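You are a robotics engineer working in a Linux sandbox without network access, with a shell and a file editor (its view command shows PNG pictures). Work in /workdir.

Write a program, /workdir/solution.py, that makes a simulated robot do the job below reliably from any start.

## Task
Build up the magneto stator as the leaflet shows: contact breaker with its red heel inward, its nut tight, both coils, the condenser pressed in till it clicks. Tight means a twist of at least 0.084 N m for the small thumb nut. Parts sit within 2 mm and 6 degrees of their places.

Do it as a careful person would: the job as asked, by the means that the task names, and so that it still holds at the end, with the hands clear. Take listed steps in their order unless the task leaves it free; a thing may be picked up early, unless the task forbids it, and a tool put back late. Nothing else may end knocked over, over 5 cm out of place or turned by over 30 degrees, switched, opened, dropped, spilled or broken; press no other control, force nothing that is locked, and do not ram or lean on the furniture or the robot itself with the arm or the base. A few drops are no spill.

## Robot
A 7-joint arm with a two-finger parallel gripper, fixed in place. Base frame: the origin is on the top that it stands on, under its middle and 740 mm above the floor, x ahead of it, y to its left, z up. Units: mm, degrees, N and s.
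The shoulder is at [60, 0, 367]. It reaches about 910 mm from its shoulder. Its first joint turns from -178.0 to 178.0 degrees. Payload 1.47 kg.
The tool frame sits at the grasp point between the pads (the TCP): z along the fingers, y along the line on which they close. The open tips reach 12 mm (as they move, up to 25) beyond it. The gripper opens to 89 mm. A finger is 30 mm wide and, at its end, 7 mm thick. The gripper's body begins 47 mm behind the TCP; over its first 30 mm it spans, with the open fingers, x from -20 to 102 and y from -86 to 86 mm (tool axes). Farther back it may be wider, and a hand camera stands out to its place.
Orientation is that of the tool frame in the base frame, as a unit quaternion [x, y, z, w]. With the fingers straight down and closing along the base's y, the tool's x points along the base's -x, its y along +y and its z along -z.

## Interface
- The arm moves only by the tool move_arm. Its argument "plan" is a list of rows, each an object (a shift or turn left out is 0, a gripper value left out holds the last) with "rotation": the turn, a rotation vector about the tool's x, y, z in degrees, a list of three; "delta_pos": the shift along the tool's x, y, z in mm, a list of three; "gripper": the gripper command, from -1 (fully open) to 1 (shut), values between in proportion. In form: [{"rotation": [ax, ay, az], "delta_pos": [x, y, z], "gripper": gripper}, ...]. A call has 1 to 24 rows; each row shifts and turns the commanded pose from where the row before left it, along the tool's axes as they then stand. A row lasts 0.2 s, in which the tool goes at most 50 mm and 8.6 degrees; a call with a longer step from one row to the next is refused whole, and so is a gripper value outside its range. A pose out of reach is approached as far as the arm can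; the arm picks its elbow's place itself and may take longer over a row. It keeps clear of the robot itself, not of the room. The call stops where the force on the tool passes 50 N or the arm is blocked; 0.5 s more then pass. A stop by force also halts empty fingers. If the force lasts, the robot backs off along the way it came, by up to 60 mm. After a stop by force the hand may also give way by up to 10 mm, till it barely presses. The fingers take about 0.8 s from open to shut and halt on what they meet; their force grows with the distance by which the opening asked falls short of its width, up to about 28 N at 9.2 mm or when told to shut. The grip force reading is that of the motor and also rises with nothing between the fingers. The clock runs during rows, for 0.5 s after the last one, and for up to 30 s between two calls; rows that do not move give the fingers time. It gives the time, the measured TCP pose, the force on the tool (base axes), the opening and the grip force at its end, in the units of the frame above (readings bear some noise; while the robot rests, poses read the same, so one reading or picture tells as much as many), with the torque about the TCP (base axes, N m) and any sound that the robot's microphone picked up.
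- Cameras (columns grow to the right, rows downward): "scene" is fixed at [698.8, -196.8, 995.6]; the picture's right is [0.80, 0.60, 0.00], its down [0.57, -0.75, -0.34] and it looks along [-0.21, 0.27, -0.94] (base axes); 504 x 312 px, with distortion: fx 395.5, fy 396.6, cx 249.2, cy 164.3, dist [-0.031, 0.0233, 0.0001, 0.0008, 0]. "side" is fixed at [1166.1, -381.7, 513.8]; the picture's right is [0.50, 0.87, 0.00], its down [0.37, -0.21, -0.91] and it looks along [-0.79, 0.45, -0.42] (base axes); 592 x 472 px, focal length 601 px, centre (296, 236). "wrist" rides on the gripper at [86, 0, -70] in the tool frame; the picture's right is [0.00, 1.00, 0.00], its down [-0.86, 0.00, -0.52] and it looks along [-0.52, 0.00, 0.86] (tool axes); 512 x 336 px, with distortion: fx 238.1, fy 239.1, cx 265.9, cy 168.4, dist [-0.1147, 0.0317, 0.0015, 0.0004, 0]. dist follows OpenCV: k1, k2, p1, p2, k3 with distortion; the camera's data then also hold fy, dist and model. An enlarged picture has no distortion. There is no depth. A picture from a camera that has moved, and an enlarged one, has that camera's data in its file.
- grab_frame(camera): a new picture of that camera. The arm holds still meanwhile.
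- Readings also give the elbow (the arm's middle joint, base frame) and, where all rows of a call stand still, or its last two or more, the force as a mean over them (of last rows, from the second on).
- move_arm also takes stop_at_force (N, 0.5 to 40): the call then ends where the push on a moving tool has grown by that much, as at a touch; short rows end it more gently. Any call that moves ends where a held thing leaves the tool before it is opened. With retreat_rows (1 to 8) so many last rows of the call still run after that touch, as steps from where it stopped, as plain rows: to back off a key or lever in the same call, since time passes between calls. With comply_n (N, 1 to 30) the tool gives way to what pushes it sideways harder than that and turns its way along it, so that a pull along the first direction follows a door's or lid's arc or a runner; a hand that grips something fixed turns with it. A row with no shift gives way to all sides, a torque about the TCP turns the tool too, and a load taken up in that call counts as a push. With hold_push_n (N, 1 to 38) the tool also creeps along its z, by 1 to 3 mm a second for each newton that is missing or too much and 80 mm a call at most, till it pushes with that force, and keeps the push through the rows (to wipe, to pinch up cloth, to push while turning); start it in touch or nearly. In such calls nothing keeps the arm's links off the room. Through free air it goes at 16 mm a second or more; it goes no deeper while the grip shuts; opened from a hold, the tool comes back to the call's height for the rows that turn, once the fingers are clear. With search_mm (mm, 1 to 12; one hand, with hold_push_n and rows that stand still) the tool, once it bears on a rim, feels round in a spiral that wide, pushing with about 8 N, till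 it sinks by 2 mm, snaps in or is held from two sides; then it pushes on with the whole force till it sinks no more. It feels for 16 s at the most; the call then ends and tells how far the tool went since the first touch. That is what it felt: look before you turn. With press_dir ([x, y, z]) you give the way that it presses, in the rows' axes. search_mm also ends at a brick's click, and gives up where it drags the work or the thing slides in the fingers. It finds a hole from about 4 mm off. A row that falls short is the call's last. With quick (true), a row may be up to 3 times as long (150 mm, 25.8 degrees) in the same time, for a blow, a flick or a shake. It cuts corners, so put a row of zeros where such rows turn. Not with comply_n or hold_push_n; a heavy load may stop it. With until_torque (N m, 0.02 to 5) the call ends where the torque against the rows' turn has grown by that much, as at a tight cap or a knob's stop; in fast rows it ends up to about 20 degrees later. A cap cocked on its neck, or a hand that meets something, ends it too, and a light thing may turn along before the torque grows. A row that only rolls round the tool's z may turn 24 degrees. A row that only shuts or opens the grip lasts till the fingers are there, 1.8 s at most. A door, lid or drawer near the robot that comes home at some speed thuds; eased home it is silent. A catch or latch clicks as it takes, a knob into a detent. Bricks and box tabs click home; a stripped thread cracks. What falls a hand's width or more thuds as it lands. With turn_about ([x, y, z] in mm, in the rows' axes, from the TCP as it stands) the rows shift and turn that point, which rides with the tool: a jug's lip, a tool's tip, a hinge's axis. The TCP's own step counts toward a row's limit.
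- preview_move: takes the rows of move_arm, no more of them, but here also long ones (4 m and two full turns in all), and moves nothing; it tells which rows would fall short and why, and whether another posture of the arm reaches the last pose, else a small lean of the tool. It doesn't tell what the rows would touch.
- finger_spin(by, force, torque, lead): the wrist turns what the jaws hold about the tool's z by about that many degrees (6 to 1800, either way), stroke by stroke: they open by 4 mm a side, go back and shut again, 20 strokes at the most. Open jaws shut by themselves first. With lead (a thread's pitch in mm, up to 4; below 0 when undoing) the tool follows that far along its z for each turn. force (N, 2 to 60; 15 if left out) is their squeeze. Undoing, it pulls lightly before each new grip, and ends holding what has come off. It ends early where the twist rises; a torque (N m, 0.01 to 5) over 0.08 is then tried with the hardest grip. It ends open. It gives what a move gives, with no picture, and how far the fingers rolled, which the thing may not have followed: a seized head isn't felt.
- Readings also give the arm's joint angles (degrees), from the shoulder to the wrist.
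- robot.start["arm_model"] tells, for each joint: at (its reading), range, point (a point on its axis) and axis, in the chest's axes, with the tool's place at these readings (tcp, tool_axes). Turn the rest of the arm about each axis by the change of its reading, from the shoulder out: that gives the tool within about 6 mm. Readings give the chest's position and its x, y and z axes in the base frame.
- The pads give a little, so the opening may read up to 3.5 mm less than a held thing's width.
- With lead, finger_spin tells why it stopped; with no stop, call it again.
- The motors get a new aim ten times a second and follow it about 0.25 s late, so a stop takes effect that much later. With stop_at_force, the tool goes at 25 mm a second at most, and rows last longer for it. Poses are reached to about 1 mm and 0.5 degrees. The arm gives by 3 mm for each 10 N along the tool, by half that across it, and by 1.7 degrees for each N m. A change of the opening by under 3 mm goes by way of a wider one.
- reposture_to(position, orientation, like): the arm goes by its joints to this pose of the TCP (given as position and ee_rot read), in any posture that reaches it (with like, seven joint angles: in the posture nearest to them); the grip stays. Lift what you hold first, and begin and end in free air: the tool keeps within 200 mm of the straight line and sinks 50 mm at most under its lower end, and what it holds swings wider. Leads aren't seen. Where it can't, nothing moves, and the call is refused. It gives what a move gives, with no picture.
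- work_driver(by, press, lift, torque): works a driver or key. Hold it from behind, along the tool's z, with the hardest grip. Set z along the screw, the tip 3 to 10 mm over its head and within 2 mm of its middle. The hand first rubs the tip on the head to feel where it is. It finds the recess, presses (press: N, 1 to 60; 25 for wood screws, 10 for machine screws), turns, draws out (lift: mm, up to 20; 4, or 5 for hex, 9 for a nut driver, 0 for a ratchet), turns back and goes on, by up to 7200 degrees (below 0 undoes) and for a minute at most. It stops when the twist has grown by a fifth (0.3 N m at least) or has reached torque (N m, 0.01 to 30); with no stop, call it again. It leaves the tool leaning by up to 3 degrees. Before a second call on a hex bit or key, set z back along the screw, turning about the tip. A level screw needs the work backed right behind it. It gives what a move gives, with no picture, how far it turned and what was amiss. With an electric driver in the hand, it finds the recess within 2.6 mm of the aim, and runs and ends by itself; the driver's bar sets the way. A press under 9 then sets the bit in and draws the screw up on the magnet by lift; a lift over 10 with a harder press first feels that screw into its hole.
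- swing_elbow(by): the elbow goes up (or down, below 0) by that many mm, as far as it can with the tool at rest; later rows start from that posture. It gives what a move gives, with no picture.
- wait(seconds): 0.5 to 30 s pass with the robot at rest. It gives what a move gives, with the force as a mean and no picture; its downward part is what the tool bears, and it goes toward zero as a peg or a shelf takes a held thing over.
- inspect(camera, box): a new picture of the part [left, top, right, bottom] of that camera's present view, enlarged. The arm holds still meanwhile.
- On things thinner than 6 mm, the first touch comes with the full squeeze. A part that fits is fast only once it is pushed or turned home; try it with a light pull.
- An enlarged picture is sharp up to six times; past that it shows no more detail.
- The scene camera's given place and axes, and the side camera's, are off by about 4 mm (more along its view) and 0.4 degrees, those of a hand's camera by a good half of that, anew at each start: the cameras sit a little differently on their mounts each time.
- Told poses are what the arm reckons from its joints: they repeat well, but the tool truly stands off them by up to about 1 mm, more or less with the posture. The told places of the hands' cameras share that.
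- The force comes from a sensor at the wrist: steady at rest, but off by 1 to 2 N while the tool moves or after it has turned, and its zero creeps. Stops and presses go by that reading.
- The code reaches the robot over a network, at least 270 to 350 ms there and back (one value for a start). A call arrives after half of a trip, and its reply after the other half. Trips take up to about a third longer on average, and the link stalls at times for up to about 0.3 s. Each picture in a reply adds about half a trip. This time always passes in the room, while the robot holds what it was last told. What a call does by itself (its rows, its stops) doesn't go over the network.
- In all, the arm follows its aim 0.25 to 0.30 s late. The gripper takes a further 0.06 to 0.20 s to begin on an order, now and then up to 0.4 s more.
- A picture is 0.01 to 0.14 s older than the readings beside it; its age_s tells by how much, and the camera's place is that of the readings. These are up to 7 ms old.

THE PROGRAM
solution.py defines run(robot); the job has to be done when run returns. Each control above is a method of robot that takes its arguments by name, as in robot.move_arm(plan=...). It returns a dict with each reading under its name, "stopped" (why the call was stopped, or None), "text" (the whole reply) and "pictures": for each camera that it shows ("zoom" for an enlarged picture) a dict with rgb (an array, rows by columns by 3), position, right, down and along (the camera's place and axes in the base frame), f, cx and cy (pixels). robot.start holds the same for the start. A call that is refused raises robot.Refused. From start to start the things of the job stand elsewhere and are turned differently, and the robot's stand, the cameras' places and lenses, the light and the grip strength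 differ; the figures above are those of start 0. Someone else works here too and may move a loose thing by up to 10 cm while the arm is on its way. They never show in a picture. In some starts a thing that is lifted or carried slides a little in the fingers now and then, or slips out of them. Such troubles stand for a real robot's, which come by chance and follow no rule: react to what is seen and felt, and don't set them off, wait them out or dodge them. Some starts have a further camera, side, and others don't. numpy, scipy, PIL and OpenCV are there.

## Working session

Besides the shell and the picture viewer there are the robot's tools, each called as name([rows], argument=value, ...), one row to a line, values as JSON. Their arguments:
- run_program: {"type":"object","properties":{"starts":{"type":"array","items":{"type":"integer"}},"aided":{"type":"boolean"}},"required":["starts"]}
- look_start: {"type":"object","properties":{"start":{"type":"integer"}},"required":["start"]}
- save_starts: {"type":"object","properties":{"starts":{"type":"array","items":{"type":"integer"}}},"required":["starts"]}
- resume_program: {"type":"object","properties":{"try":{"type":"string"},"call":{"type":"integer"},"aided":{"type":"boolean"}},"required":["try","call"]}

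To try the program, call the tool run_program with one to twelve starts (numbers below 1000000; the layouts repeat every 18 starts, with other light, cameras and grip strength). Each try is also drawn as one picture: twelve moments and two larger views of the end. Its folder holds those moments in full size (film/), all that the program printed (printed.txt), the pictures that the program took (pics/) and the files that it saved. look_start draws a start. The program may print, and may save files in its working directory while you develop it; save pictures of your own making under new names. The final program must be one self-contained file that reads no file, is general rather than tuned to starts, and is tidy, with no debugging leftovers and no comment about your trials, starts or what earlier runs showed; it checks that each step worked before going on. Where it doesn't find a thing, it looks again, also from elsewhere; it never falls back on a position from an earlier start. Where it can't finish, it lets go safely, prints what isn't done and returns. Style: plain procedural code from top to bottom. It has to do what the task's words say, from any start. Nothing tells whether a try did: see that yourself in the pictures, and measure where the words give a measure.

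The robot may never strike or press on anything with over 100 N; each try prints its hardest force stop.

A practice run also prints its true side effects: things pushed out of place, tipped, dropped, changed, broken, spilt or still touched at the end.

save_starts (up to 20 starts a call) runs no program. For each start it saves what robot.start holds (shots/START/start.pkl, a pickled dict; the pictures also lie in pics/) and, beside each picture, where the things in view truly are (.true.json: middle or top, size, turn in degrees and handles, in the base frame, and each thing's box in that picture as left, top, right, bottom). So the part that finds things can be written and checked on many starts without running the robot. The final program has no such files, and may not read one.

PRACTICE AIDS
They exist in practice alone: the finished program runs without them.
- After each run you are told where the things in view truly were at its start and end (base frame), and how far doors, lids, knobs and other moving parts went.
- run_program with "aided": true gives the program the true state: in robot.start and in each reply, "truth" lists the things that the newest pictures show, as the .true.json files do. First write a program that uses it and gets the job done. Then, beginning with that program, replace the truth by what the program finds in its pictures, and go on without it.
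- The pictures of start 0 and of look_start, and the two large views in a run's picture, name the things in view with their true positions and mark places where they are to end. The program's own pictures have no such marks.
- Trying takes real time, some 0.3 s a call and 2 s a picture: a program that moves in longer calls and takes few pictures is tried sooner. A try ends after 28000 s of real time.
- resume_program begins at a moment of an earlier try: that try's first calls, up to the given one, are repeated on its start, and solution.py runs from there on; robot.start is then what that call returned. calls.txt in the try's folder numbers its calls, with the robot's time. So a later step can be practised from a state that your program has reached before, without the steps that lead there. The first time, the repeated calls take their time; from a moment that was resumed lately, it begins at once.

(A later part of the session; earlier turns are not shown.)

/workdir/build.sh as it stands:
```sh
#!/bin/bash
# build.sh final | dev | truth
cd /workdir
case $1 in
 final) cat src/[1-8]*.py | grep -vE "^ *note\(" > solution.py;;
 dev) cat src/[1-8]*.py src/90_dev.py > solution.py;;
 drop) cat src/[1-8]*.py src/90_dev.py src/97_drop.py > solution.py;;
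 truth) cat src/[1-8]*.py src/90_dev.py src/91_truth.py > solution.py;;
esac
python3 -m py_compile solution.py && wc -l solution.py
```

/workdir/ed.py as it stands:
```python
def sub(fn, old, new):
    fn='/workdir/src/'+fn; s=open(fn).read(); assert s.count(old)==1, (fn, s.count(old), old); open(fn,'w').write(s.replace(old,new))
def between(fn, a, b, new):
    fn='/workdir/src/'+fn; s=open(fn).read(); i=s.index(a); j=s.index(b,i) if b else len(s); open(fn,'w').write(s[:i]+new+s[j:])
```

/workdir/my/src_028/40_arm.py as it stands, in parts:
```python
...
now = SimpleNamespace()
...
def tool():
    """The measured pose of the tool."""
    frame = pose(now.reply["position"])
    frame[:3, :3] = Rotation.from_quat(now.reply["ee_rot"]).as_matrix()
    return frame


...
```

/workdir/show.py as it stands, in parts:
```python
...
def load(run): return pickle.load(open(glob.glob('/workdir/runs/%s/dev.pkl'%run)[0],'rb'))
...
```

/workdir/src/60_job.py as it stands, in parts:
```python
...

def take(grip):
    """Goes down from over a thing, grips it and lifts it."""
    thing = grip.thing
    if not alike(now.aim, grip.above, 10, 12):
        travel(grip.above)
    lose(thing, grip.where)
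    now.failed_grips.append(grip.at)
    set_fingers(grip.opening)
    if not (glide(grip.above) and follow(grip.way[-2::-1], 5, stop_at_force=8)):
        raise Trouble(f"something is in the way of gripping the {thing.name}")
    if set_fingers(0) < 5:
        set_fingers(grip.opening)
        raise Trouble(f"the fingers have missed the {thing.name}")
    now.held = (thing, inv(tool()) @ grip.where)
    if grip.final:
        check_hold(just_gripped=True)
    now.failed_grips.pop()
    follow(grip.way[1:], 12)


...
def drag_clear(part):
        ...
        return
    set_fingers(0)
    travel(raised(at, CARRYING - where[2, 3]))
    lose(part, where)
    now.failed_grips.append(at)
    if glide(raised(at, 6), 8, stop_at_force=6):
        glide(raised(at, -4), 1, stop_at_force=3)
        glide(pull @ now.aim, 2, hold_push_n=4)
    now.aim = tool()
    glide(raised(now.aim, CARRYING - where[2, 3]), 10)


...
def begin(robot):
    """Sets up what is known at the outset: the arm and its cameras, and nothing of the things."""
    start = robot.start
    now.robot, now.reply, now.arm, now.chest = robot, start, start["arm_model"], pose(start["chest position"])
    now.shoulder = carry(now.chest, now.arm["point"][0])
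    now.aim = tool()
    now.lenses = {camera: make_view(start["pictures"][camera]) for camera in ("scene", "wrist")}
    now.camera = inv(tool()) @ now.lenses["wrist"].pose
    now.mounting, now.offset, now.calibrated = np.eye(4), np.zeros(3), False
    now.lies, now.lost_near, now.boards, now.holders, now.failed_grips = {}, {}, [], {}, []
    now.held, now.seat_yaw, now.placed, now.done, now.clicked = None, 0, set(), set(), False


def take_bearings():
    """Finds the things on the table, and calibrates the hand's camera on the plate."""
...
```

```bash
cd /workdir; cat src/90_dev.py
```

```text
# ================================================================ development only
import pickle as _pickle, time as _time, traceback as _tb, re as _re
np.set_printoptions(precision=2, suppress=True, linewidth=200)
_log, _fits, _views = [], [], []
def vec(T): return np.r_[T[:3, 3], turn_of(T)]
def note(*a): _log.append('[v%d] ' % (len(_views) - 1) + ' '.join('%.2f' % v if isinstance(v, float) else str(v) for v in a))
_command = command
def command(name, **k):
    if len(_log) > 4000: raise RuntimeError('dev: too long')
    r = _command(name, **k)
    extra = ' / '.join(l for l in r['text'].split('\n') if not _re.match(r'(time|position|ee_rot|wrist_force|ft_torque|opening|finger_force|joint angles|elbow|chest \w+|truth|joints allow.*|mean force|stopped.*):', l))[:420]
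    _log.append('  > %s%s t%.0f p%s F%s Tz%s op%.1f/%.0f %s %s' % (name[:6], len(k.get('plan', '')) or '', r['time'], r['position'], r['wrist_force'], r['ft_torque'][2], r['opening'], r['finger_force'], r['stopped'] or '', extra))
    return r
_make_view = make_view
_last = [None]
def _settle():
    if _last[0] is not None: _views[-1]['pose'] = _last[0].pose
def make_view(picture, *a, **k):
    _settle(); v = _last[0] = _make_view(picture, *a, **k); v.index = len(_views)
    pic = dict(picture); pic['png'] = cv2.imencode('.png', np.asarray(pic.pop('rgb'), np.uint8))[1] if len(_views) < 600 else None
    _views.append(dict(pic=pic, blocks=v.blocks, tool=tool(), held=now.held and (now.held[0].name, now.held[1]), opening=now.reply['opening'], truth=now.reply.get('truth')))
    if len(_views) % 25 == 0: open('dev.txt', 'w').write('\n'.join(_log))
    return v
_fit = fit
def fit(view, thing, frame, prior, *a):
    r = _fit(view, thing, frame, prior, *a)
    if len(_fits) < 30000: _fits.append((view.index, thing.name, r[1], r[0], prior))
    return r
_run = run
def run(robot):
    t0 = _time.process_time(); w0 = _time.time()
    try: _run(robot)
    except Exception: _log.append(_tb.format_exc()); print(_tb.format_exc()[-500:])
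    _settle()
    open('dev.txt', 'w').write('\n'.join(_log) + '\ncpu %.1f wall %.0f\n' % (_time.process_time() - t0, _time.time() - w0)); _pickle.dump(dict(views=_views, fits=_fits), open('dev.pkl', 'wb'))
_get_clear = get_clear
def get_clear():
    _get_clear()
    if left_to_do():
        look("scene"); look("wrist")
        note("TRUTH", [(t['name'][:9], t['centre'], t['yaw'], t['tilt']) for t in now.reply.get('truth') or [] if 'stator' not in t['name']])
```

```bash
cd /workdir; python3 - <<'E'
from ed import sub
sub('src/60_job.py','''    now.aim = tool()
    now.lenses = {camera''','''    now.held, now.seat_yaw, now.placed, now.done, now.clicked = None, 0, set(), set(), False
    now.lies, now.lost_near, now.boards, now.holders, now.failed_grips = {}, {}, [], {}, []
    now.mounting, now.offset, now.calibrated, now.aim = np.eye(4), np.zeros(3), False, tool()
    now.lenses = {camera''')
sub('src/60_job.py','''    now.mounting, now.offset, now.calibrated = np.eye(4), np.zeros(3), False
    now.lies, now.lost_near, now.boards, now.holders, now.failed_grips = {}, {}, [], {}, []
    now.held, now.seat_yaw, now.placed, now.done, now.clicked = None, 0, set(), set(), False


def take''','''

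def take''')
E
./build.sh dev; grep -n "def begin" -A14 solution.py; cat src/10_head.py src/40_arm.py
```

```text
1629 solution.py
1534:def begin(robot):
1535-    """Sets up what is known at the outset: the arm and its cameras, and nothing of the things."""
1536-    start = robot.start
1537-    now.robot, now.reply, now.arm, now.chest = robot, start, start["arm_model"], pose(start["chest position"])
1538-    now.shoulder = carry(now.chest, now.arm["point"][0])
1539-    now.aim = tool()
1540-    now.lenses = {camera: make_view(start["pictures"][camera]) for camera in ("scene", "wrist")}
1541-    now.camera = inv(tool()) @ now.lenses["wrist"].pose
1542-    now.mounting, now.offset, now.calibrated = np.eye(4), np.zeros(3), False
1543-    now.lies, now.lost_near, now.boards, now.holders, now.failed_grips = {}, {}, [], {}, []
1544-    now.held, now.seat_yaw, now.placed, now.done, now.clicked = None, 0, set(), set(), False
1545-
1546-
1547-def take_bearings():
1548-    """Finds the things on the table, and calibrates the hand's camera on the plate."""
"""Builds up the magneto stator: breaker, thumb nut, condenser, ignition coil, lighting coil.

The order is that of the leaflet's steps. Lengths are in mm and angles in degrees. A pose is a 4 x 4 matrix.
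Each thing has a model of edges and coloured spots, which is searched for in a picture and then fitted to it.
A step that does not work raises Trouble; the hand then gets clear, looks again and takes the step anew.
"""
from functools import cache
from itertools import product
from operator import itemgetter
from types import SimpleNamespace

import cv2
import numpy as np
from scipy.optimize import least_squares
from scipy.spatial.transform import Rotation

inv = np.linalg.inv
norm = np.linalg.norm
by_first = itemgetter(0)
UP = np.array([0.0, 0.0, 1.0])


# ---------------------------------------------------------------- geometry

def pose(at=(0, 0, 0), turn=(0, 0, 0)):
    """The pose with a given place and rotation vector."""
    result = np.eye(4)
    result[:3, :3] = Rotation.from_rotvec(np.radians(turn)).as_matrix()
    result[:3, 3] = at
    return result


def flat_pose(x, y, z, yaw=0.0):
    return pose((x, y, z), (0, 0, yaw))


def raised(frame, height):
    return pose((0, 0, height)) @ frame


def carry(frame, points):
    """Points given in a frame, as seen from outside it."""
    return np.asarray(points, float) @ frame[:3, :3].T + frame[:3, 3]


def turn_of(frame):
    return np.degrees(Rotation.from_matrix(frame[:3, :3]).as_rotvec())


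def yaw_of(frame):
    return np.degrees(np.arctan2(frame[1, 0], frame[0, 0]))


def tilt_of(frame):
    return np.degrees(np.arccos(np.clip(frame[2, 2], -1, 1)))


def alike(frame, other, distance, angle):
    return norm(frame[:3, 3] - other[:3, 3]) < distance and norm(turn_of(inv(frame) @ other)) < angle


def unit(vectors):
    return vectors / (norm(vectors, axis=-1, keepdims=True) + 1e-12)


def ramp(value, zero, one):
    return np.clip((value - zero) / (one - zero), 0, 1)


def box_corners(low, high):
    return np.array([(x, y, z) for x in (low[0], high[0]) for y in (low[1], high[1]) for z in (low[2], high[2])], float)


# ---------------------------------------------------------------- the arm

# What is known in this run: the last reply, the commanded pose, where things lie, what is held.
now = SimpleNamespace()

DOWN = pose(turn=(180, 0, 0))
FULLY_OPEN = 88.8


class Trouble(Exception):
    """A step did not work, and may be tried again."""


class Refusal(Trouble):
    """The robot would not make a move."""


def known(thing):
    return thing.name in now.lies


def lies(thing):
    return now.lies[thing.name][1]


def seat_of(part):
    return lies(PLATE) @ part.seat


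def known_parts():
    """Each part whose place is known, as (model, pose)."""
    loose = [now.lies[part.name] for part in PARTS if known(part)]
    return loose + [(part, seat_of(part)) for part in PARTS if part.name in now.placed and known(PLATE)]


def remember(thing, frame):
    now.lies[thing.name] = (thing, flat_pose(*frame[:3, 3], yaw_of(frame) if thing.period else 0))


def lose(thing, near):
    """Notes that a thing has to be searched for, near that pose."""
    now.lies.pop(thing.name, None)
    now.placed.discard(thing.name)
    now.lost_near[thing.name] = flat_pose(*near[:2, 3], 0, yaw_of(near))


def ask(name, **arguments):
    try:
        return getattr(now.robot, name)(**arguments)
    except now.robot.Refused as refusal:
        raise Refusal(f"{name} was refused: {refusal}")


def command(name, **arguments):
    """Has the robot act, and heeds what it felt and heard meanwhile."""
    now.reply = ask(name, **arguments)
    if now.held and "left the tool" in (now.reply["stopped"] or ""):
        now.aim = tool()
        raise Trouble(f"the {now.held[0].name} has slipped out of the fingers")
    sounds = now.reply["text"].partition("heard:")[2].partition("\n")[0]
    now.clicked = "snap" in sounds or now.clicked and "pop" not in sounds
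    return now.reply


def tool():
    """The measured pose of the tool."""
    frame = pose(now.reply["position"])
    frame[:3, :3] = Rotation.from_quat(now.reply["ee_rot"]).as_matrix()
    return frame


def tip_reach(opening):
    """How far the finger tips stand beyond the TCP."""
    return np.interp(opening, (0, 20, 31, 45, 60, 75, FULLY_OPEN), (24.5, 25, 24.5, 23, 20.5, 16.5, 12))


def lifted(frame, height):
    """A pose of the tool so much higher: drawn back along the fingers, unless they lean far over."""
    way = -frame[:3, 2] if tilt_of(frame @ DOWN) < 29 else UP
    return pose(max(height, 0) * way / way[2]) @ frame


def swing(goal, joints, splits=2):
    """Takes the tool to a pose by its joints, in shorter legs if need be. Tells whether it got there unstopped."""
    try:
        stopped = command("reposture_to", position=goal[:3, 3].tolist(), like=list(map(float, joints)),
                          orientation=Rotation.from_matrix(goal[:3, :3]).as_quat().tolist())["stopped"]
    except Refusal:
        if not splits:
            raise
        halfway = np.add(now.reply["joint angles"], joints) / 2
        return swing(chain(halfway)[0], halfway, splits - 1) and swing(goal, joints, splits - 1)
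    command("wait", seconds=0.5)
    now.aim = tool() if stopped else goal
    return not stopped


def glide(goal, step=40.0, **options):
    """Takes the tool straight to a pose in rows of at most `step`. Tells whether it got there unstopped."""
    start, way, turn = now.aim, goal[:3, 3] - now.aim[:3, 3], turn_of(inv(now.aim) @ goal)
    count = int(np.ceil(max(norm(way) / step, norm(turn) / 6, 1)))
    rows = [{"delta_pos": ((start @ pose(turn=turn * i / count))[:3, :3].T @ way / count).tolist(),
             "rotation": (turn / count).tolist()} for i in range(count)]
    now.aim = goal
    for first in range(0, count, 24):
        reply = command("move_arm", plan=rows[first:first + 24], **options)
        if reply["stopped"]:
            share = (tool()[:3, 3] - start[:3, 3]) @ way / max(way @ way, 0.01)
            now.aim = pose(share * way) @ start @ pose(turn=np.clip(share, 0, 1) * turn)
            return False
        if "out of reach" in reply["text"]:
            swing(tool(), reply["joint angles"])
            return False
    return True


def follow(way, step, **options):
    return all(glide(frame, step, **options) for frame in way)


def set_fingers(opening):
    """Opens to that width, or shuts with the full force at 0. Gives the opening reached."""
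    command("move_arm", plan=[{"gripper": float(np.clip(1 - 2 * opening / FULLY_OPEN, -1, 1))}, {}, {}])
    return now.reply["opening"]


def chain(joints):
    """The tool's pose at these joint angles, and each joint's axis and a point on it."""
    arm, frame, axes, points = now.arm, now.chest, [], []
    for angle, axis, point in zip(joints - np.array(arm["at"]), unit(np.array(arm["axis"])), np.array(arm["point"])):
        axes.append(frame[:3, :3] @ axis)
        points.append(carry(frame, point))
        turn = np.eye(4)
        turn[:3, :3] = cv2.Rodrigues(np.radians(angle) * axis)[0]
        turn[:3, 3] = point - turn[:3, :3] @ point
        frame = frame @ turn
    end = pose(arm["tcp"])
    end[:3, :3] = np.array(arm["tool_axes"]).T
    return frame @ end, np.array(axes), np.array(points)


def posture(goal):
    """Joint angles for a pose with the elbow up and no joint near its end, or None."""
    away = goal[:2, 3] - now.shoulder[:2]
    bearing, out = np.degrees(np.arctan2(away[1], away[0])), ramp(norm(away), 200, 700)
    free, ranges = [0, 1, 3, 4, 5, 6], np.array(now.arm["range"])
    for swivel in (0, 15, -15, 30, -30):
        joints = np.array([bearing, 55 * out, swivel, 165 - 95 * out, 0, 20 + 30 * out, bearing - yaw_of(goal)])
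        for _ in range(20):
            frame, axes, points = chain(joints)
            error = np.r_[goal[:3, 3] - frame[:3, 3], 5 * turn_of(goal @ inv(frame))]
            if norm(error) < 0.5:
                break
            slope = np.hstack([np.radians(np.cross(axes, frame[:3, 3] - points)), 5 * axes])[free].T
            joints[free] += np.clip(np.linalg.solve(slope.T @ slope + 0.01 * np.eye(6), slope.T @ error), -20, 20)
        joints[6] = (joints[6] + 180) % 360 - 180
        within = (joints > ranges[:, 0] + 3) & (joints < ranges[:, 1] - 3)
        if norm(error) >= 0.5 or joints[3] < 40 or not within[:6].all():
            return None
        if within[6]:
            return joints
    return None


# ---------------------------------------------------------------- keeping clear

# The robot's own stand as solids: its slab, its foot and leg, the arm's column and a mast.
STAND = [((-135, -130, 65), (135, 220, 100), 0, 8), ((0, 0, 0), (0, 0, 3), 112, 2), ((0, 0, 0), (0, 0, 65), 80, 5),
         ((60, 0, 65), (60, 0, 420), 65, 15), ((-100, 180, 65), (-100, 180, 1000), 40, 15)]
SLAB = (np.eye(4), *np.array(STAND[0][:2]))


def box_points(low, high, spacing):
    ticks = [np.linspace(a, b, int(np.ceil((b - a) / spacing)) + 1) for a, b in zip(low, high)]
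    points = np.stack(np.meshgrid(*ticks), -1).reshape(-1, 3)
    return points[((points == low) | (points == high)).any(1)]


def finger_boxes(opening):
    """Both fingers, each as a thin tip, a thicker middle and its links, in the tool's axes."""
    tip, inner = tip_reach(opening), opening / 2
    boxes = []
    for thickness, low, high in ((8, tip - 5, tip), (13, -5, tip - 5), (18, -25, -5)):
        boxes += [(np.array([-15, inner, low]), np.array([15, inner + thickness, high])),
                  (np.array([-15, -inner - thickness, low]), np.array([15, -inner, high]))]
    return boxes


def lowest_finger(frame, opening):
    """The height of the fingers' lowest corner with the tool in that pose."""
    return min(carry(frame, box_corners(*box))[:, 2].min() for box in finger_boxes(opening))


@cache
def hand_points(opening):
    """Points all over the fingers, the gripper's body, the wrist and the camera, in the tool's axes."""
    links = 66 + max(0, opening - 31) * 0.35
    body = [((-15, -links, -60), (15, links, -33)), ((-27, -51, -100), (27, 51, -47)),
            ((-45, -51, -280), (45, 51, -100)), ((-57, -17, -120), (0, 17, -80)), ((20, -22, -125), (105, 22, -55))]
    return np.vstack([box_points(low, high, 6) for low, high in finger_boxes(opening)]
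                     + [box_points(low, high, 16) for low, high in body])


def obstacles(without=None, finely=False):
    """Boxes as (pose, low, high, rounding about z, the gap to keep)."""
    boxes = [(np.eye(4), *solid) for solid in (*STAND, ((-2000, -2000, -500), (2000, 2000, 0), 0, 2))]
    boxes += [(board, BOARD.low, BOARD.high, 0, 2) for board in now.boards] + list(now.holders.values())
    if known(LEAFLET):
        boxes.append((lies(LEAFLET) @ LEAFLET_FACE, (-215, 0, -60), (215, 305, 0), 0, 25))
    if known(PLATE):
        boxes += [(lies(PLATE), *solid) for solid in (PLATE.solids if finely else [(PLATE.low, PLATE.high, 0, 5)])]
    return boxes + [(frame, thing.low, thing.high, 0, 5) for thing, frame in known_parts() if thing.name != without]


def crowding(points, boxes):
    """How near the points come to the boxes: 0 if they keep all gaps, 1 if they just touch one box."""
    total, bounds = 0.0, box_corners(points.min(0), points.max(0))
    for frame, low, high, rounding, gap in boxes:
        corners = (bounds - frame[:3, 3]) @ frame[:3, :3]
        if max(*(low - corners.max(0)), *(corners.min(0) - high)) < gap + rounding:
            local = (points - frame[:3, 3]) @ frame[:3, :3]
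            x, y, z = np.maximum(low - local, local - high).T
            beside = np.hypot(x.clip(0), y.clip(0)) + np.minimum(np.maximum(x, y), 0) - rounding
            total += max(0, 1 - np.maximum(beside, z).min() / gap) ** 2
    return total


def moving_points():
    """Points of the hand and of what it holds, in the tool's axes."""
    points = hand_points(now.reply["opening"])
    if not now.held:
        return points
    thing, in_hand = now.held
    return np.vstack([points, carry(in_hand, box_points(thing.low, thing.high, 8))])


def way_up(at, height, points):
    """The poses by which the tool rises from `at`. What is under the stand's slab is first drawn out sideways."""
    low, high = np.array(SLAB[1:])[:, :2] + ((-12,), (12,))
    points = carry(at, points)
    under = points[(points[:, 2] < 65) & ((low < points[:, :2]) & (points[:, :2] < high)).all(1)]
    if not len(under):
        return [at, lifted(at, height)]
    least, most = under.min(0), under.max(0)
    out = pose(min((high[0] - least[0], 0, 0), (0, high[1] - least[1], 0), (0, low[1] - most[1], 0), key=norm))
    afloat = raised(at, max(0, 24 - points[:, 2].min()))
    return [at, afloat, out @ afloat, out @ lifted(at, height)]


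def travel(goal):
    """Takes the tool through free air to a pose, over a higher way where the direct one is not clear."""
    points = moving_points()
    boxes = obstacles(now.held and now.held[0].name)
    allowed = 0.04 + 1.1 * max(crowding(carry(end, points), boxes) for end in (now.aim, goal))
    for height in (0, 40, 100, 180, 260):
        start, end = (lifted(frame, min(height, 340 - frame[2, 3])) for frame in (now.aim, goal))
        first, last = posture(start) if height else np.array(now.reply["joint angles"]), posture(end)
        if first is None or last is None:
            continue
        way = [chain(first + share * (last - first))[0] for share in np.linspace(0, 1, 25)]
        if max(crowding(carry(frame, points), boxes) for frame in way) <= allowed:
            break
    else:
        raise Trouble("no clear way")
    if (height and not glide(start)) or not swing(end, last) or (height and not glide(goal)):
        raise Trouble("stopped on the way")Traceback (most recent call last):
  File "<stdin>", line 2, in <module>
  File "/workdir/ed.py", line 2, in sub
    fn='/workdir/src/'+fn; s=open(fn).read(); assert s.count(old)==1, (fn, s.count(old), old); open(fn,'w').write(s.replace(old,new))
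                             ~~~~^^^^
FileNotFoundError: [Errno 2] No such file or directory: '/workdir/src/src/60_job.py'
```

```bash
cd /workdir; cat src/30_vision.py src/50_find.py
```

```text
# ---------------------------------------------------------------- seeing

def make_view(picture, blocks=()):
    """A picture with its camera. Blocks are boxes (pose, low, high) that hide what is behind them."""
    camera = np.eye(4)
    camera[:3] = np.column_stack([picture[key] for key in ("right", "down", "along", "position")])
    camera[:3, :3] = Rotation.from_matrix(camera[:3, :3]).as_matrix()
    return SimpleNamespace(rgb=cv2.GaussianBlur(np.asarray(picture["rgb"], np.float32), (0, 0), 0.7),
                           pose=camera, blocks=list(blocks), dist=picture.get("dist"),
                           focal=np.array([picture["f"], picture.get("fy", picture["f"])]),
                           centre=np.array([picture["cx"], picture["cy"]]))


def project(view, points):
    local = (points - view.pose[:3, 3]) @ view.pose[:3, :3]
    ray = local[..., :2] / np.maximum(local[..., 2:], 1.0)
    if view.dist is not None:
        r2 = np.minimum((ray ** 2).sum(-1, keepdims=True), 3.0)
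        ray = ray * (1 + view.dist[0] * r2 + view.dist[1] * r2 ** 2)
    return ray * view.focal + view.centre


def in_sight(view, points):
    """Which points are within the picture and not behind a block."""
    pixels = project(view, points)
    seen = ((pixels > 2) & (pixels < np.array(view.rgb.shape[1::-1]) - 3)).all(-1)
    for frame, low, high in view.blocks:
        eye = carry(inv(frame), view.pose[:3, 3])
        way = carry(inv(frame), points) - eye + 1e-9
        a, b = (low - eye) / way, (high - eye) / way
        enter, leave = np.minimum(a, b).max(-1), np.maximum(a, b).min(-1)
        seen &= ~((enter < leave) & (enter < 1) & (leave > 0))
    return seen


def pixel_size(view, point):
    return max((point - view.pose[:3, 3]) @ view.pose[:3, 2], 30) / view.focal[0]


def facing_camera(view, samples, frame):
    """Those of a model's edge samples or spots that face the camera."""
    to_eye = unit(carry(inv(frame), view.pose[:3, 3]) - samples[:, :3])
    return samples[~samples[:, -3:].any(1) | ((samples[:, -3:] * to_eye).sum(1) > 0.1)]


def placed_edges(view, edges, frame):
    """Points and tangents of a model's edges in the base frame."""
    points, tangents = carry(frame, edges[:, :3]), edges[:, 3:6] @ frame[:3, :3].T
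    return points + edges[:, 6:7] * unit(np.cross(tangents, view.pose[:3, 3] - points)), tangents


def colours_at(rgb, pixels):
    return cv2.remap(rgb, pixels.astype(np.float32), None, cv2.INTER_LINEAR, borderMode=cv2.BORDER_REPLICATE)


def feature_maps(rgb, seen, width):
    """Per pixel: the strength of an edge in each of 12 directions, then the likeness to each colour."""
    log = np.log(rgb + 15)
    gx, gy = (cv2.Sobel(log, cv2.CV_32F, *order, scale=0.125) for order in ((1, 0), (0, 1)))
    along, across, power = (cv2.GaussianBlur(part.mean(2), (0, 0), 0.6)
                            for part in (gx * gx - gy * gy, 2 * gx * gy, gx * gx + gy * gy))
    gain = 1 / (power + 0.03 ** 2)
    maps = [gain * (along * np.cos(a) + across * np.sin(a)) for a in np.arange(12) * np.pi / 6]
    log = np.log(rgb + 6)
    ruddy, sallow, light = log[..., 0] - log[..., 1], log[..., 1] - log[..., 2], log.mean(2)
    weight = seen.astype(np.float32) + 1e-4
    contrast = light - cv2.blur(light * weight, (width, width)) / cv2.blur(weight, (width, width))
    grey = ramp(np.maximum(abs(ruddy) * 1.3, abs(sallow)), 0.4, 0.22)
    white = grey * ramp(contrast, -0.05, 0.15)
    maps += [ramp(ruddy + sallow, -0.02, -0.2), ramp(sallow, 0.35, 0.65) * ramp(ruddy, 0.55, 0.35),
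             ramp(ruddy, 0.25, 0.42), grey, ramp(contrast, -0.1, -0.5), white, 1 - white]
    return np.stack(maps).astype(np.float32) * cv2.erode(seen.astype(np.float32), np.ones((3, 3)))


def scan(view, thing, frames, reach, grain=None, count=1):
    """Slides a model, in each of the given poses, up to `reach` along its main face.

    Gives the best places as (score, pose); the score is 1 for a perfect match.
    """
    plane = frames[0] @ flat_pose(0, 0, thing.top)
    pixel = pixel_size(view, plane[:3, 3])
    step = max(grain or thing.grain, 0.8 * pixel)
    eye = carry(inv(plane), view.pose[:3, 3])

    def on_plane(points):
        points = carry(inv(plane), points)
        return (eye[:2] + (points[:, :2] - eye[:2]) * eye[2] / (eye[2] - points[:, 2:])) / step

    templates = []
    for frame in frames:
        edges, paint = facing_camera(view, thing.all_edges, frame), facing_camera(view, thing.paint, frame)
        points, tangents = placed_edges(view, edges, frame)
        places = on_plane(points)
        way = on_plane(points + 0.1 * tangents) - places
        direction = np.round(np.arctan2(way[:, 0], -way[:, 1]) * 12 / np.pi) % 12
        weights = edges[:, 7] / edges[:, 7].sum() * (1 - paint[:, 4].clip(0).sum())
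        places = np.round(np.vstack([places, on_plane(carry(frame, paint[:, :3]))])).astype(int)
        templates.append((places, np.r_[direction, 12 + paint[:, 3]].astype(int), np.r_[weights, paint[:, 4]]))

    slide, rim = int(np.ceil(reach / step)), max(abs(places).max() for places, _, _ in templates)
    ticks = np.arange(-slide - rim, slide + rim + 1) * step
    grid = carry(plane, np.dstack([*np.meshgrid(ticks, ticks), np.zeros((len(ticks),) * 2)]))
    rgb = cv2.GaussianBlur(view.rgb, (0, 0), 0.4 * step / pixel) if step > 1.5 * pixel else view.rgb
    flat = colours_at(rgb, project(view, grid))
    maps = feature_maps(flat, in_sight(view, grid), 3 * rim)

    size = 2 * slide + 1
    best, which = np.full((size, size), -1, np.float32), np.zeros((size, size), int)
    for index, (places, channels, weights) in enumerate(templates):
        score = np.zeros((size, size), np.float32)
        for (x, y), channel, weight in zip((places + rim).tolist(), channels.tolist(), weights.tolist()):
            score += weight * maps[channel, y:y + size, x:x + size]
        which[score > best] = index
        best = np.maximum(best, score)
    found = []
    for _ in range(count):
        y, x = np.unravel_index(best.argmax(), best.shape)
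        shift = plane[:3, :2] @ ((x - slide) * step, (y - slide) * step)
        found.append((float(best[y, x]), pose(shift) @ frames[which[y, x]]))
        cv2.circle(best, (int(x), int(y)), int(rim), -1, -1)
    return found


def find_edges(view, edges, frame, width):
    """Looks across each edge in sight, about `width` pixels either way, for its place in the picture."""
    edges = facing_camera(view, edges, frame)
    points, tangents = placed_edges(view, edges, frame)
    use = in_sight(view, points)
    if use.sum() < 12:
        return None
    points, tangents, weight, inside = points[use], tangents[use], edges[use, 7], edges[use, 8:11]
    pixels = project(view, points)
    way = unit(project(view, points + 0.1 * tangents) - pixels)
    normals = np.c_[way[:, 1], -way[:, 0]]
    offsets = np.arange(-round(4 * width) - 3, round(4 * width) + 4) / 2
    places = pixels[:, None] + normals[:, None] * offsets[:, None]
    profile = sum(colours_at(view.rgb, places + side * way[:, None]) for side in (-1, 0, 1)) / 3
    change = profile[:, 4:] - profile[:, :-4]
    signed = np.maximum((change * inside[:, None]).sum(2), 0)
    strength = np.where(inside.any(1)[:, None], signed, norm(change, axis=2)) / (profile.mean((1, 2))[:, None] + 30)
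    left, middle, right, offsets = strength[:, :-2], strength[:, 1:-1], strength[:, 2:], offsets[3:-3]
    trust = middle ** 2 / (middle ** 2 + 0.08 ** 2) * ((middle >= left) & (middle > right))
    pick = (np.arange(len(points)), (trust * middle ** 0.3 * np.exp(-0.5 * (offsets / width) ** 2)).argmax(1))
    bend = np.minimum(left[pick] - 2 * middle[pick] + right[pick], -1e-6)
    miss = offsets[pick[1]] + np.clip(0.25 * (left[pick] - right[pick]) / bend, -0.25, 0.25)
    return SimpleNamespace(weight=weight, points=points, pixels=pixels, normals=normals, miss=miss, trust=trust[pick])


def fit(view, thing, frame, prior, spread, reach):
    """Fits a model's edges to the picture, starting within `reach` of them.

    `spread` tells how far (x, y, z, then turns, in the thing's axes) it may well be from `prior`.
    Gives the share of the edges in sight that were found, and the pose.
    """
    pivot = flat_pose(0, 0, thing.top)
    pixel = pixel_size(view, carry(frame, pivot[:3, 3]))
    finest = max(1.5, 0.2 / pixel)
    stiffness = 1 / np.array(spread, float) ** 2
    for width in [*np.geomspace(max(reach / pixel, finest), finest, 5), finest, finest]:
        found = find_edges(view, thing.edges, frame, width)
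        if found is None:
            return 0.0, frame
        arms, axes = found.points - carry(frame, pivot[:3, 3]), frame[:3, :3].T
        motions = [*axes, *[np.cross(np.radians(axis), arms) for axis in axes]]
        slope = np.column_stack([((project(view, found.points + 0.01 * motion) - found.pixels) * found.normals).sum(1)
                                 for motion in motions]) / 0.01
        gap = inv(frame @ pivot) @ prior @ pivot
        pull, move, weight = stiffness * np.r_[gap[:3, 3], turn_of(gap)], np.zeros(6), found.weight
        for _ in range(4):
            heed = weight * found.trust / (1 + ((found.miss - slope @ move) / (0.4 * width)) ** 2) * (1.2 / width) ** 2
            move = np.linalg.solve(slope.T * heed @ slope + np.diag(stiffness), slope.T * heed @ found.miss + pull)
        frame = frame @ pivot @ pose(move[:3], move[3:]) @ inv(pivot)
    near = abs(found.miss - slope @ move) < 0.75 * finest
    return float((weight * found.trust * near).sum() / weight.sum()), frame


def turned(frame, thing, yaws=None):
    """A pose in the given turns about its z, or in all that look different."""
    yaws = range(0, thing.period, 5) if yaws is None else yaws
    return [frame @ flat_pose(0, 0, 0, yaw) for yaw in (yaws if thing.period else [0])]


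def share_in_sight(view, thing, frame):
    return in_sight(view, carry(frame, thing.all_edges[:, :3])).mean()


def match(view, thing, frames, reach, spread):
    """Searches for a thing and fits it. Gives the quality of the match, from 0 to 1, and the pose."""
    starts = scan(view, thing, frames[:1], 0) if reach < 8 else []
    for score, rough in scan(view, thing, frames, reach, count=1 + 2 * (reach > 40)):
        closer = scan(view, thing, turned(rough, thing, (0, -1, 1, -2, 2, -3, 3)), 2 * thing.grain, thing.grain / 2.5)
        starts.append((score, closer[0][1]))
    best = (0.0, frames[0])
    for score, start in starts:
        share, frame = fit(view, thing, start, start, spread, thing.grain / 2)
        quality = min(share, score / max(share_in_sight(view, thing, frame), 0.3))
        if quality > best[0]:
            best = (quality, frame)
    return best


# ---------------------------------------------------------------- finding things

GOOD = 0.48
LYING = (20, 20, 0.8, 0.5, 0.5, 20)
LEVELS = TABLE, BOARD_TOP, RAILS, DISC = 0, 20, 27, 31
TILE = 240


def look(camera, thing=None, frame=None, margin=0.0):
    """A new picture, enlarged on a thing if one is given."""
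    lens = now.lenses[camera]
    if camera == "wrist":
        lens.pose = tool() @ now.camera @ now.mounting
    low, high = np.zeros(2), np.array(lens.rgb.shape[1::-1])
    if thing:
        grown = (margin, margin, 0)
        pixels = project(lens, carry(frame, box_corners(thing.low - grown, thing.high + grown))).clip(low, high)
        half = np.clip(max(np.ptp(pixels, axis=0) / high), 1 / 6, 1) * high / 2
        middle = np.clip((pixels.min(0) + pixels.max(0)) / 2, half, high - half)
        low, high = middle - half, middle + half
    picture = ask("inspect", camera=camera, box=[int(round(v)) for v in (*low, *high)])["pictures"]["zoom"]
    gap = max(now.reply["opening"], now.held[0].width + 1.5 if now.held else 0)
    blocks = [SLAB] + [(tool(), *box) for box in (*finger_boxes(gap), np.array([(-27, -70, -250), (27, 70, -40)]))]
    if now.held and now.held[0] is not thing:
        blocks.append((tool() @ now.held[1], now.held[0].low, now.held[0].high))
    if known(LEAFLET):
        blocks.append((lies(LEAFLET) @ LEAFLET_FACE, np.array([-210, 15, -1]), np.array([210, 305, 0])))
    if thing is PLATE:
        blocks += [(frame @ part.seat, part.low + (0, 0, 1), part.high) for part in PARTS if part.name in now.placed]
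    view = make_view(picture, blocks)
    if camera == "wrist":
        view.pose = pose(-now.offset) @ view.pose @ now.mounting
    return view


def look_past_parts(camera, thing, frame, margin):
    """An enlarged picture in which the parts whose places are known are masked."""
    view = look(camera, thing, frame, margin)
    view.blocks += [(place, other.low, other.high) for other, place in known_parts()]
    return view


def spot(view, thing, frames, reach, good=GOOD):
    """Looks in a picture for a thing within `reach` of one of the poses, and remembers it if it is there."""
    quality, frame = match(view, thing, frames, reach, LYING)
    note("spot", thing.name, reach, quality, vec(frame))
    if quality > good:
        remember(thing, frame)
    return quality > good


def is_vacant(frame):
    """Whether no part is known to be at that place."""
    return all(norm(frame[:2, 3] - place[:2, 3]) > 10 for _, place in known_parts())


def look_around(camera):
    """Looks with one camera for the plate, the leaflet and, on the boards, the parts, where not yet found."""
    wide = look(camera)
    eye, along = wide.pose[:3, 3], wide.pose[:3, 2]
    middle = flat_pose(*(eye - along * eye[2] / along[2])[:2], 0)
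    if not known(PLATE):
        for _, rough in scan(wide, PLATE, turned(middle, PLATE, range(0, 180, 10)), 600, 4, 2):
            if spot(look(camera, PLATE, rough, 30), PLATE, turned(rough, PLATE), 25):
                break
    if known(PLATE) and not known(LEAFLET):
        for _, rough in scan(wide, LEAFLET, turned(lies(PLATE), LEAFLET), 450, count=2):
            score, frame = scan(wide, LEAFLET, turned(rough, LEAFLET, range(-6, 7, 2)), 50, 4)[0]
            note("leaflet", score, vec(frame))
            if score > 0.85:
                remember(LEAFLET, frame)
                break
    missing = [part for part in PARTS if not (known(part) or part.name in now.placed or now.held)]
    boards = [board for score, board in scan(wide, BOARD, turned(middle, BOARD), 600, 5, 2) if score > 0.6]
    views = [look(camera, BOARD, board, 25) for board in boards]
    for view, board in zip(views, boards):
        share, board = fit(view, BOARD, board, board, (20, 20, 0.01, 0.01, 0.01, 10), 8)
        note("BOARD", share, vec(board))
        if share > 0.5 and len(now.boards) < 2 and all(norm(board[:2, 3] - other[:2, 3]) > 100 for other in now.boards):
            now.boards.append(board)
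    for part in missing:
        height = RAILS if part is BREAKER else BOARD_TOP
        matches = [match(view, part, turned(raised(board, height), part), 125, LYING)
                   for view, board in zip(views, boards)]
        quality, frame = max(matches, key=by_first, default=(0, None))
        note("board", part.name, quality, frame is not None and vec(frame))
        if quality > (0.66 if part is BREAKER else 0.56 if part is CONDENSER else GOOD) and is_vacant(frame):
            remember(part, frame)


def vantage(x, y, height, yaw):
    """A pose for looking down near a place: drawn in to where the arm reaches with ease, and higher if need be."""
    away = np.array([x, y]) - now.shoulder[:2]
    x, y = now.shoulder[:2] + unit(away) * np.clip(norm(away), 280, 620)
    frame = flat_pose(x, y, height, np.degrees(np.arctan2(away[1], away[0])) + yaw) @ DOWN
    while frame[2, 3] < 340 and crowding(carry(frame, hand_points(FULLY_OPEN)), obstacles()) > 0.1:
        frame = raised(frame, 20)
    return frame


def survey(wanted):
    """Looks from one place after another till the wanted things are found."""
    scene = now.lenses["scene"].pose
    middle = scene[:2, 3] - scene[:2, 2] * scene[2, 3] / scene[2, 2]
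    look_around("scene")
    for yaw, aside in ((90, 0), (-90, 0), (0, -40), (0, 40), (160, -25), (160, 25)):
        if all(map(known, wanted)):
            return
        centre = lies(PLATE)[:2, 3] if known(PLATE) else middle
        x, y, _ = carry(pose(now.shoulder, (0, 0, aside)), np.r_[centre - now.shoulder[:2], 0])
        if now.aim[2, 3] < 339:
            glide(raised(now.aim, min(60, 340 - now.aim[2, 3])))
        travel(vantage(x, y, 340, yaw))
        look_around("wrist")
        if not all(map(known, wanted)):
            look_around("scene")


def find_plate():
    """Finds the plate again after it has been moved: from here, from higher up, then all over the table."""
    last, yaws = lies(PLATE), range(-45, 46, 5)
    for yaw in (None, 0, 120, -120):
        if yaw is not None:
            travel(vantage(*last[:2, 3], 220, yaw))
        view = look("wrist") if yaw is None else look("wrist", PLATE, last, 130)
        rough = scan(view, PLATE, turned(flat_pose(*last[:2, 3], TABLE, yaw_of(last)), PLATE, yaws), 160)[0][1]
        if spot(look("wrist", PLATE, rough, 12), PLATE, turned(rough, PLATE, yaws), 10):
            return
    del now.lies[PLATE.name]
    try:
        survey([PLATE])
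    finally:
        now.lies.setdefault(PLATE.name, (PLATE, last))


def measure_plate():
    """Measures the plate closely. Where it has been moved, searches for it and tells so with False."""
    last = lies(PLATE)
    if spot(look("wrist", PLATE, last, 3), PLATE, turned(last, PLATE, (0, -3, 3)), 6, 0.36):
        return True
    find_plate()
    return False


def levelled(height):
    """The height of the surface that a thing lies on, if one is close to the measured height."""
    level = min(LEVELS, key=lambda surface: abs(surface - height))
    return level if abs(level - height) < 2.5 else height


def on_level(view, thing, frame, level):
    """The pose on another level at which a thing shows at the same place in the picture."""
    face, eye = carry(frame, (0, 0, thing.top)), view.pose[:3, 3]
    return pose((face - eye) * (level - frame[2, 3]) / (face[2] - eye[2])) @ frame


def crossing(views, points):
    """The point that is nearest to the lines of sight through one point in each view."""
    ways = [unit(point - view.pose[:3, 3]) for view, point in zip(views, points)]
    across = [1.005 * np.eye(3) - np.outer(way, way) for way in ways]
    return np.linalg.solve(sum(across), sum(matrix @ point for matrix, point in zip(across, points)))


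def agreement(views, thing, frame):
    """How well one pose suits all views, as far as they show it, and the pose that they give together."""
    found = [fit(view, thing, frame, frame, (1.5, 1.5, 0.5, 1, 1, 4), 2) for view in views]
    shown = np.array([share_in_sight(view, thing, frame) for view in views])
    shares, gaps = shown * [share for share, _ in found], [inv(frame) @ fitted for _, fitted in found]
    mean = np.average([np.r_[gap[:3, 3], turn_of(gap)] for gap in gaps], 0, shares ** 2 + 1e-6)
    frame = frame @ pose(mean[:3], mean[3:])
    scores = [scan(view, thing, [frame], 1)[0][0] for view in views]
    return (sum(shares) + sum(scores)) / 2 / max(sum(shown), 1.7), frame


def identify(views, part, near):
    """In which of its ways, and where, a part lies by several views. Gives the quality, the model and the pose."""
    found = []
    for rest in part.rests:
        pivot = flat_pose(0, 0, rest.top)
        seen = [(*max((match(view, rest, turned(flat_pose(*near[:2, 3], level), rest), 28, LYING)
                       for level in (TABLE, BOARD_TOP + 5)), key=by_first), view) for view in views]
        _, frames, clearest = zip(*sorted(seen, key=by_first, reverse=True)[:2])
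        x, y, z = crossing(clearest, [(frame @ pivot)[:3, 3] for frame in frames]) - pivot[:3, 3]
        for frame, flip in product(frames, (0, 180) if rest.period else [0]):
            start = flat_pose(x, y, np.clip(levelled(z), 0, 60), yaw_of(frame) + flip)
            found.append((*agreement(views, rest, start), rest))
    quality, frame, rest = max(found, key=by_first)
    note("identify", part.name, [([x is r for x in part.rests].index(True), round(float(q), 2)) for q, _, r in found])
    frame, pivot = flat_pose(*frame[:3, 3], yaw_of(frame)), flat_pose(0, 0, rest.top)
    for roll, pitch in product((0, -12, 12), (0, -8, 8, -16, 16, -24, 24)) if rest.period else ():
        found.append((*agreement(views, rest, frame @ pivot @ pose(turn=(roll, pitch, 0)) @ inv(pivot)), rest))
    tilted, leaning, _ = max(found, key=by_first)
    return (tilted, rest, leaning) if tilted > quality + 0.08 else (quality, rest, frame)


def examine(part, near):
    """Looks at a place closely from three sides, and remembers the part if it is there."""
    views = []
    for yaw in (-120, 0, 120) if norm(near[:2, 3] - now.shoulder[:2]) > 230 else (-60, 0, 60):
        travel(vantage(*near[:2, 3], 125, yaw))
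        views.append(look_past_parts("wrist", part, near, 35))
    quality, rest, frame = identify(views, part, near)
    note("examine", part.name, [x is rest for x in part.rests].index(True), quality, vec(frame))
    if quality < 0.52 or not is_vacant(frame):
        return False
    now.lies[part.name] = (rest, frame)
    view = look("wrist")
    now.boards = [fit(view, BOARD, board, board, (8, 8, 0.01, 0.01, 0.01, 2), 8)[1] for board in now.boards]
    spot(view, PLATE, turned(lies(PLATE), PLATE, range(-15, 16, 5)), 120)
    return True


def sighting(camera, part, tile, tried):
    """The likeliest pose of a part within a tile of the table, away from the places already tried, or None."""
    view = look_past_parts(camera, part, tile, TILE / 2)
    if not in_sight(view, carry(tile, [(x, y, 0) for x, y in circle(TILE / 2.5, 8)])).any():
        return None
    rough = [(*entry, rest) for rest in part.rests
             for entry in scan(view, rest, turned(tile, rest), TILE / 2 + 10, count=4)]
    best, looked = (0.45, None), []
    for score, frame, rest in sorted(rough, key=by_first, reverse=True):
        if score < 0.3 or best[0] > 0.65 or len(looked) == 6:
            break
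        if all(norm(frame[:2, 3] - place[:2, 3]) > 15 for place in looked + tried):
            looked.append(frame)
            close = look_past_parts(camera, rest, frame, 20)
            for other, level in product(part.rests, (TABLE, BOARD_TOP + 5)):
                found = match(close, other, turned(on_level(view, rest, frame, level), other), 15, LYING)
                best = max(best, found, key=by_first)
            note("sighting", camera, [x is rest for x in part.rests].index(True), score, best[0], vec(frame))
    return best[1]


def search_for(part):
    """Finds a part that has fallen or been moved: first near where it was lost, then farther round."""
    centre, tried = flat_pose(*now.lost_near.get(part.name, lies(PLATE))[:2, 3], BOARD_TOP / 2), []
    tiles = sorted(product((-TILE, 0, TILE), repeat=2), key=norm)
    for height, yaw, count in ((220, 0, 1), (220, 120, 1), (340, -120, 9), (340, 0, 9), (340, 120, 9)):
        for camera, tile in product(("wrist", "scene"), tiles[:count]):
            if not alike(now.aim, vantage(*centre[:2, 3], height, yaw), 1, 1):
                travel(vantage(*centre[:2, 3], height, yaw))
            near = sighting(camera, part, centre @ flat_pose(*tile, 0), tried)
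            if near is not None:
                if examine(part, near):
                    return
                tried.append(near)
    survey([part])
    if not known(part):
        raise Trouble(f"the {part.name} is not to be seen")


def measure_part(part):
    """Measures closely a part that lies where it was last seen, and the height that it lies at."""
    view = look("wrist", part, lies(part), 3)
    _, frame = match(view, part, turned(lies(part), part, (0, -4, 4)), 3, LYING)
    for _ in range(3):
        _, frame = fit(view, part, frame, frame, (20, 20, 20, 0.5, 0.5, 20), part.grain)
    return spot(view, part, [flat_pose(*frame[:2, 3], levelled(frame[2, 3]), yaw_of(frame))], 3)


def calibrate():
    """Finds how the hand's camera truly sits, from three views of the plate round the tool's axis."""
    tools, cameras, seen = [], [], []
    for yaw in (-120, 0, 120):
        travel(vantage(*lies(PLATE)[:2, 3], 105, yaw))
        view = look("wrist", PLATE, lies(PLATE), 8)
        quality, frame = match(view, PLATE, turned(lies(PLATE), PLATE), 25, (20, 20, 3, 0.7, 0.7, 20))
        if quality < GOOD:
            find_plate()
            raise Trouble("the plate has moved")
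        remember(PLATE, flat_pose(*frame[:2, 3], TABLE, yaw_of(frame)))
        tools.append(tool())
        cameras.append(view.pose)
        seen.append(inv(view.pose) @ frame)
    marks = np.array([(x, y, 36) for x, y in circle(30, 4)])

    def misses(values):
        mounting, plate = pose(values[:3], values[3:6]), lies(PLATE) @ flat_pose(*values[6:8], 0, values[8])
        gaps = [carry(camera @ mounting @ local, marks) - carry(plate, marks) for camera, local in zip(cameras, seen)]
        return np.r_[np.ravel(gaps) / 0.4, values[:3] / 2.5, values[3:6] / 0.25]

    best = least_squares(misses, np.zeros(9))
    if abs(best.fun).max() > 4:
        raise Trouble("the views of the plate disagree")
    slope = np.vstack([np.hstack([frame[:2, :2], np.eye(2)]) for frame in tools])
    gaps = np.ravel([carry(frame, now.camera[:3, 3])[:2] - camera[:2, 3] for frame, camera in zip(tools, cameras)])
    now.offset = np.r_[-np.linalg.lstsq(slope, gaps, rcond=None)[0][2:], 0]
    now.mounting, now.calibrated = pose(best.x[:3], best.x[3:6]), True
    now.camera = inv(tools[-1]) @ pose(-now.offset) @ cameras[-1]
    note("mounting", best.x[:6], abs(best.fun[:-6]).max() * 0.4, now.offset)
    remember(PLATE, pose(-now.offset) @ cameras[-1] @ now.mounting @ seen[-1])
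```

```bash
cd /workdir; python3 - <<'E'
from ed import sub
sub('60_job.py','''    now.aim = tool()
    now.lenses = {camera''','''    now.held, now.seat_yaw, now.placed, now.done, now.clicked = None, 0, set(), set(), False
    now.lies, now.lost_near, now.boards, now.holders, now.failed_grips = {}, {}, [], {}, []
    now.mounting, now.offset, now.calibrated, now.aim = np.eye(4), np.zeros(3), False, tool()
    now.lenses = {camera''')
sub('60_job.py','''    now.mounting, now.offset, now.calibrated = np.eye(4), np.zeros(3), False
    now.lies, now.lost_near, now.boards, now.holders, now.failed_grips = {}, {}, [], {}, []
    now.held, now.seat_yaw, now.placed, now.done, now.clicked = None, 0, set(), set(), False


def take''','''

def take''')
E
./build.sh dev; grep -n "def begin" -A13 solution.py
python3 - <<'E'
import pickle,types,importlib.util,os
os.makedirs('/tmp/sm',exist_ok=True); os.chdir('/tmp/sm')
s=pickle.load(open('/workdir/shots/0/start.pkl','rb'))
spec=importlib.util.spec_from_file_location('sol','/workdir/solution.py'); m=importlib.util.module_from_spec(spec); spec.loader.exec_module(m)
r=types.SimpleNamespace(start=s)
m.begin(r); print('begin ok', m.now.aim[:3,3])
E
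```

```text
1628 solution.py
1534:def begin(robot):
1535-    """Sets up what is known at the outset: the arm and its cameras, and nothing of the things."""
1536-    start = robot.start
1537-    now.robot, now.reply, now.arm, now.chest = robot, start, start["arm_model"], pose(start["chest position"])
1538-    now.shoulder = carry(now.chest, now.arm["point"][0])
1539-    now.held, now.seat_yaw, now.placed, now.done, now.clicked = None, 0, set(), set(), False
1540-    now.lies, now.lost_near, now.boards, now.holders, now.failed_grips = {}, {}, [], {}, []
1541-    now.mounting, now.offset, now.calibrated, now.aim = np.eye(4), np.zeros(3), False, tool()
1542-    now.lenses = {camera: make_view(start["pictures"][camera]) for camera in ("scene", "wrist")}
1543-    now.camera = inv(tool()) @ now.lenses["wrist"].pose
1544-
1545-
1546-def take_bearings():
1547-    """Finds the things on the table, and calibrates the hand's camera on the plate."""
begin ok [ 344.4 -270.9  274.5]
```

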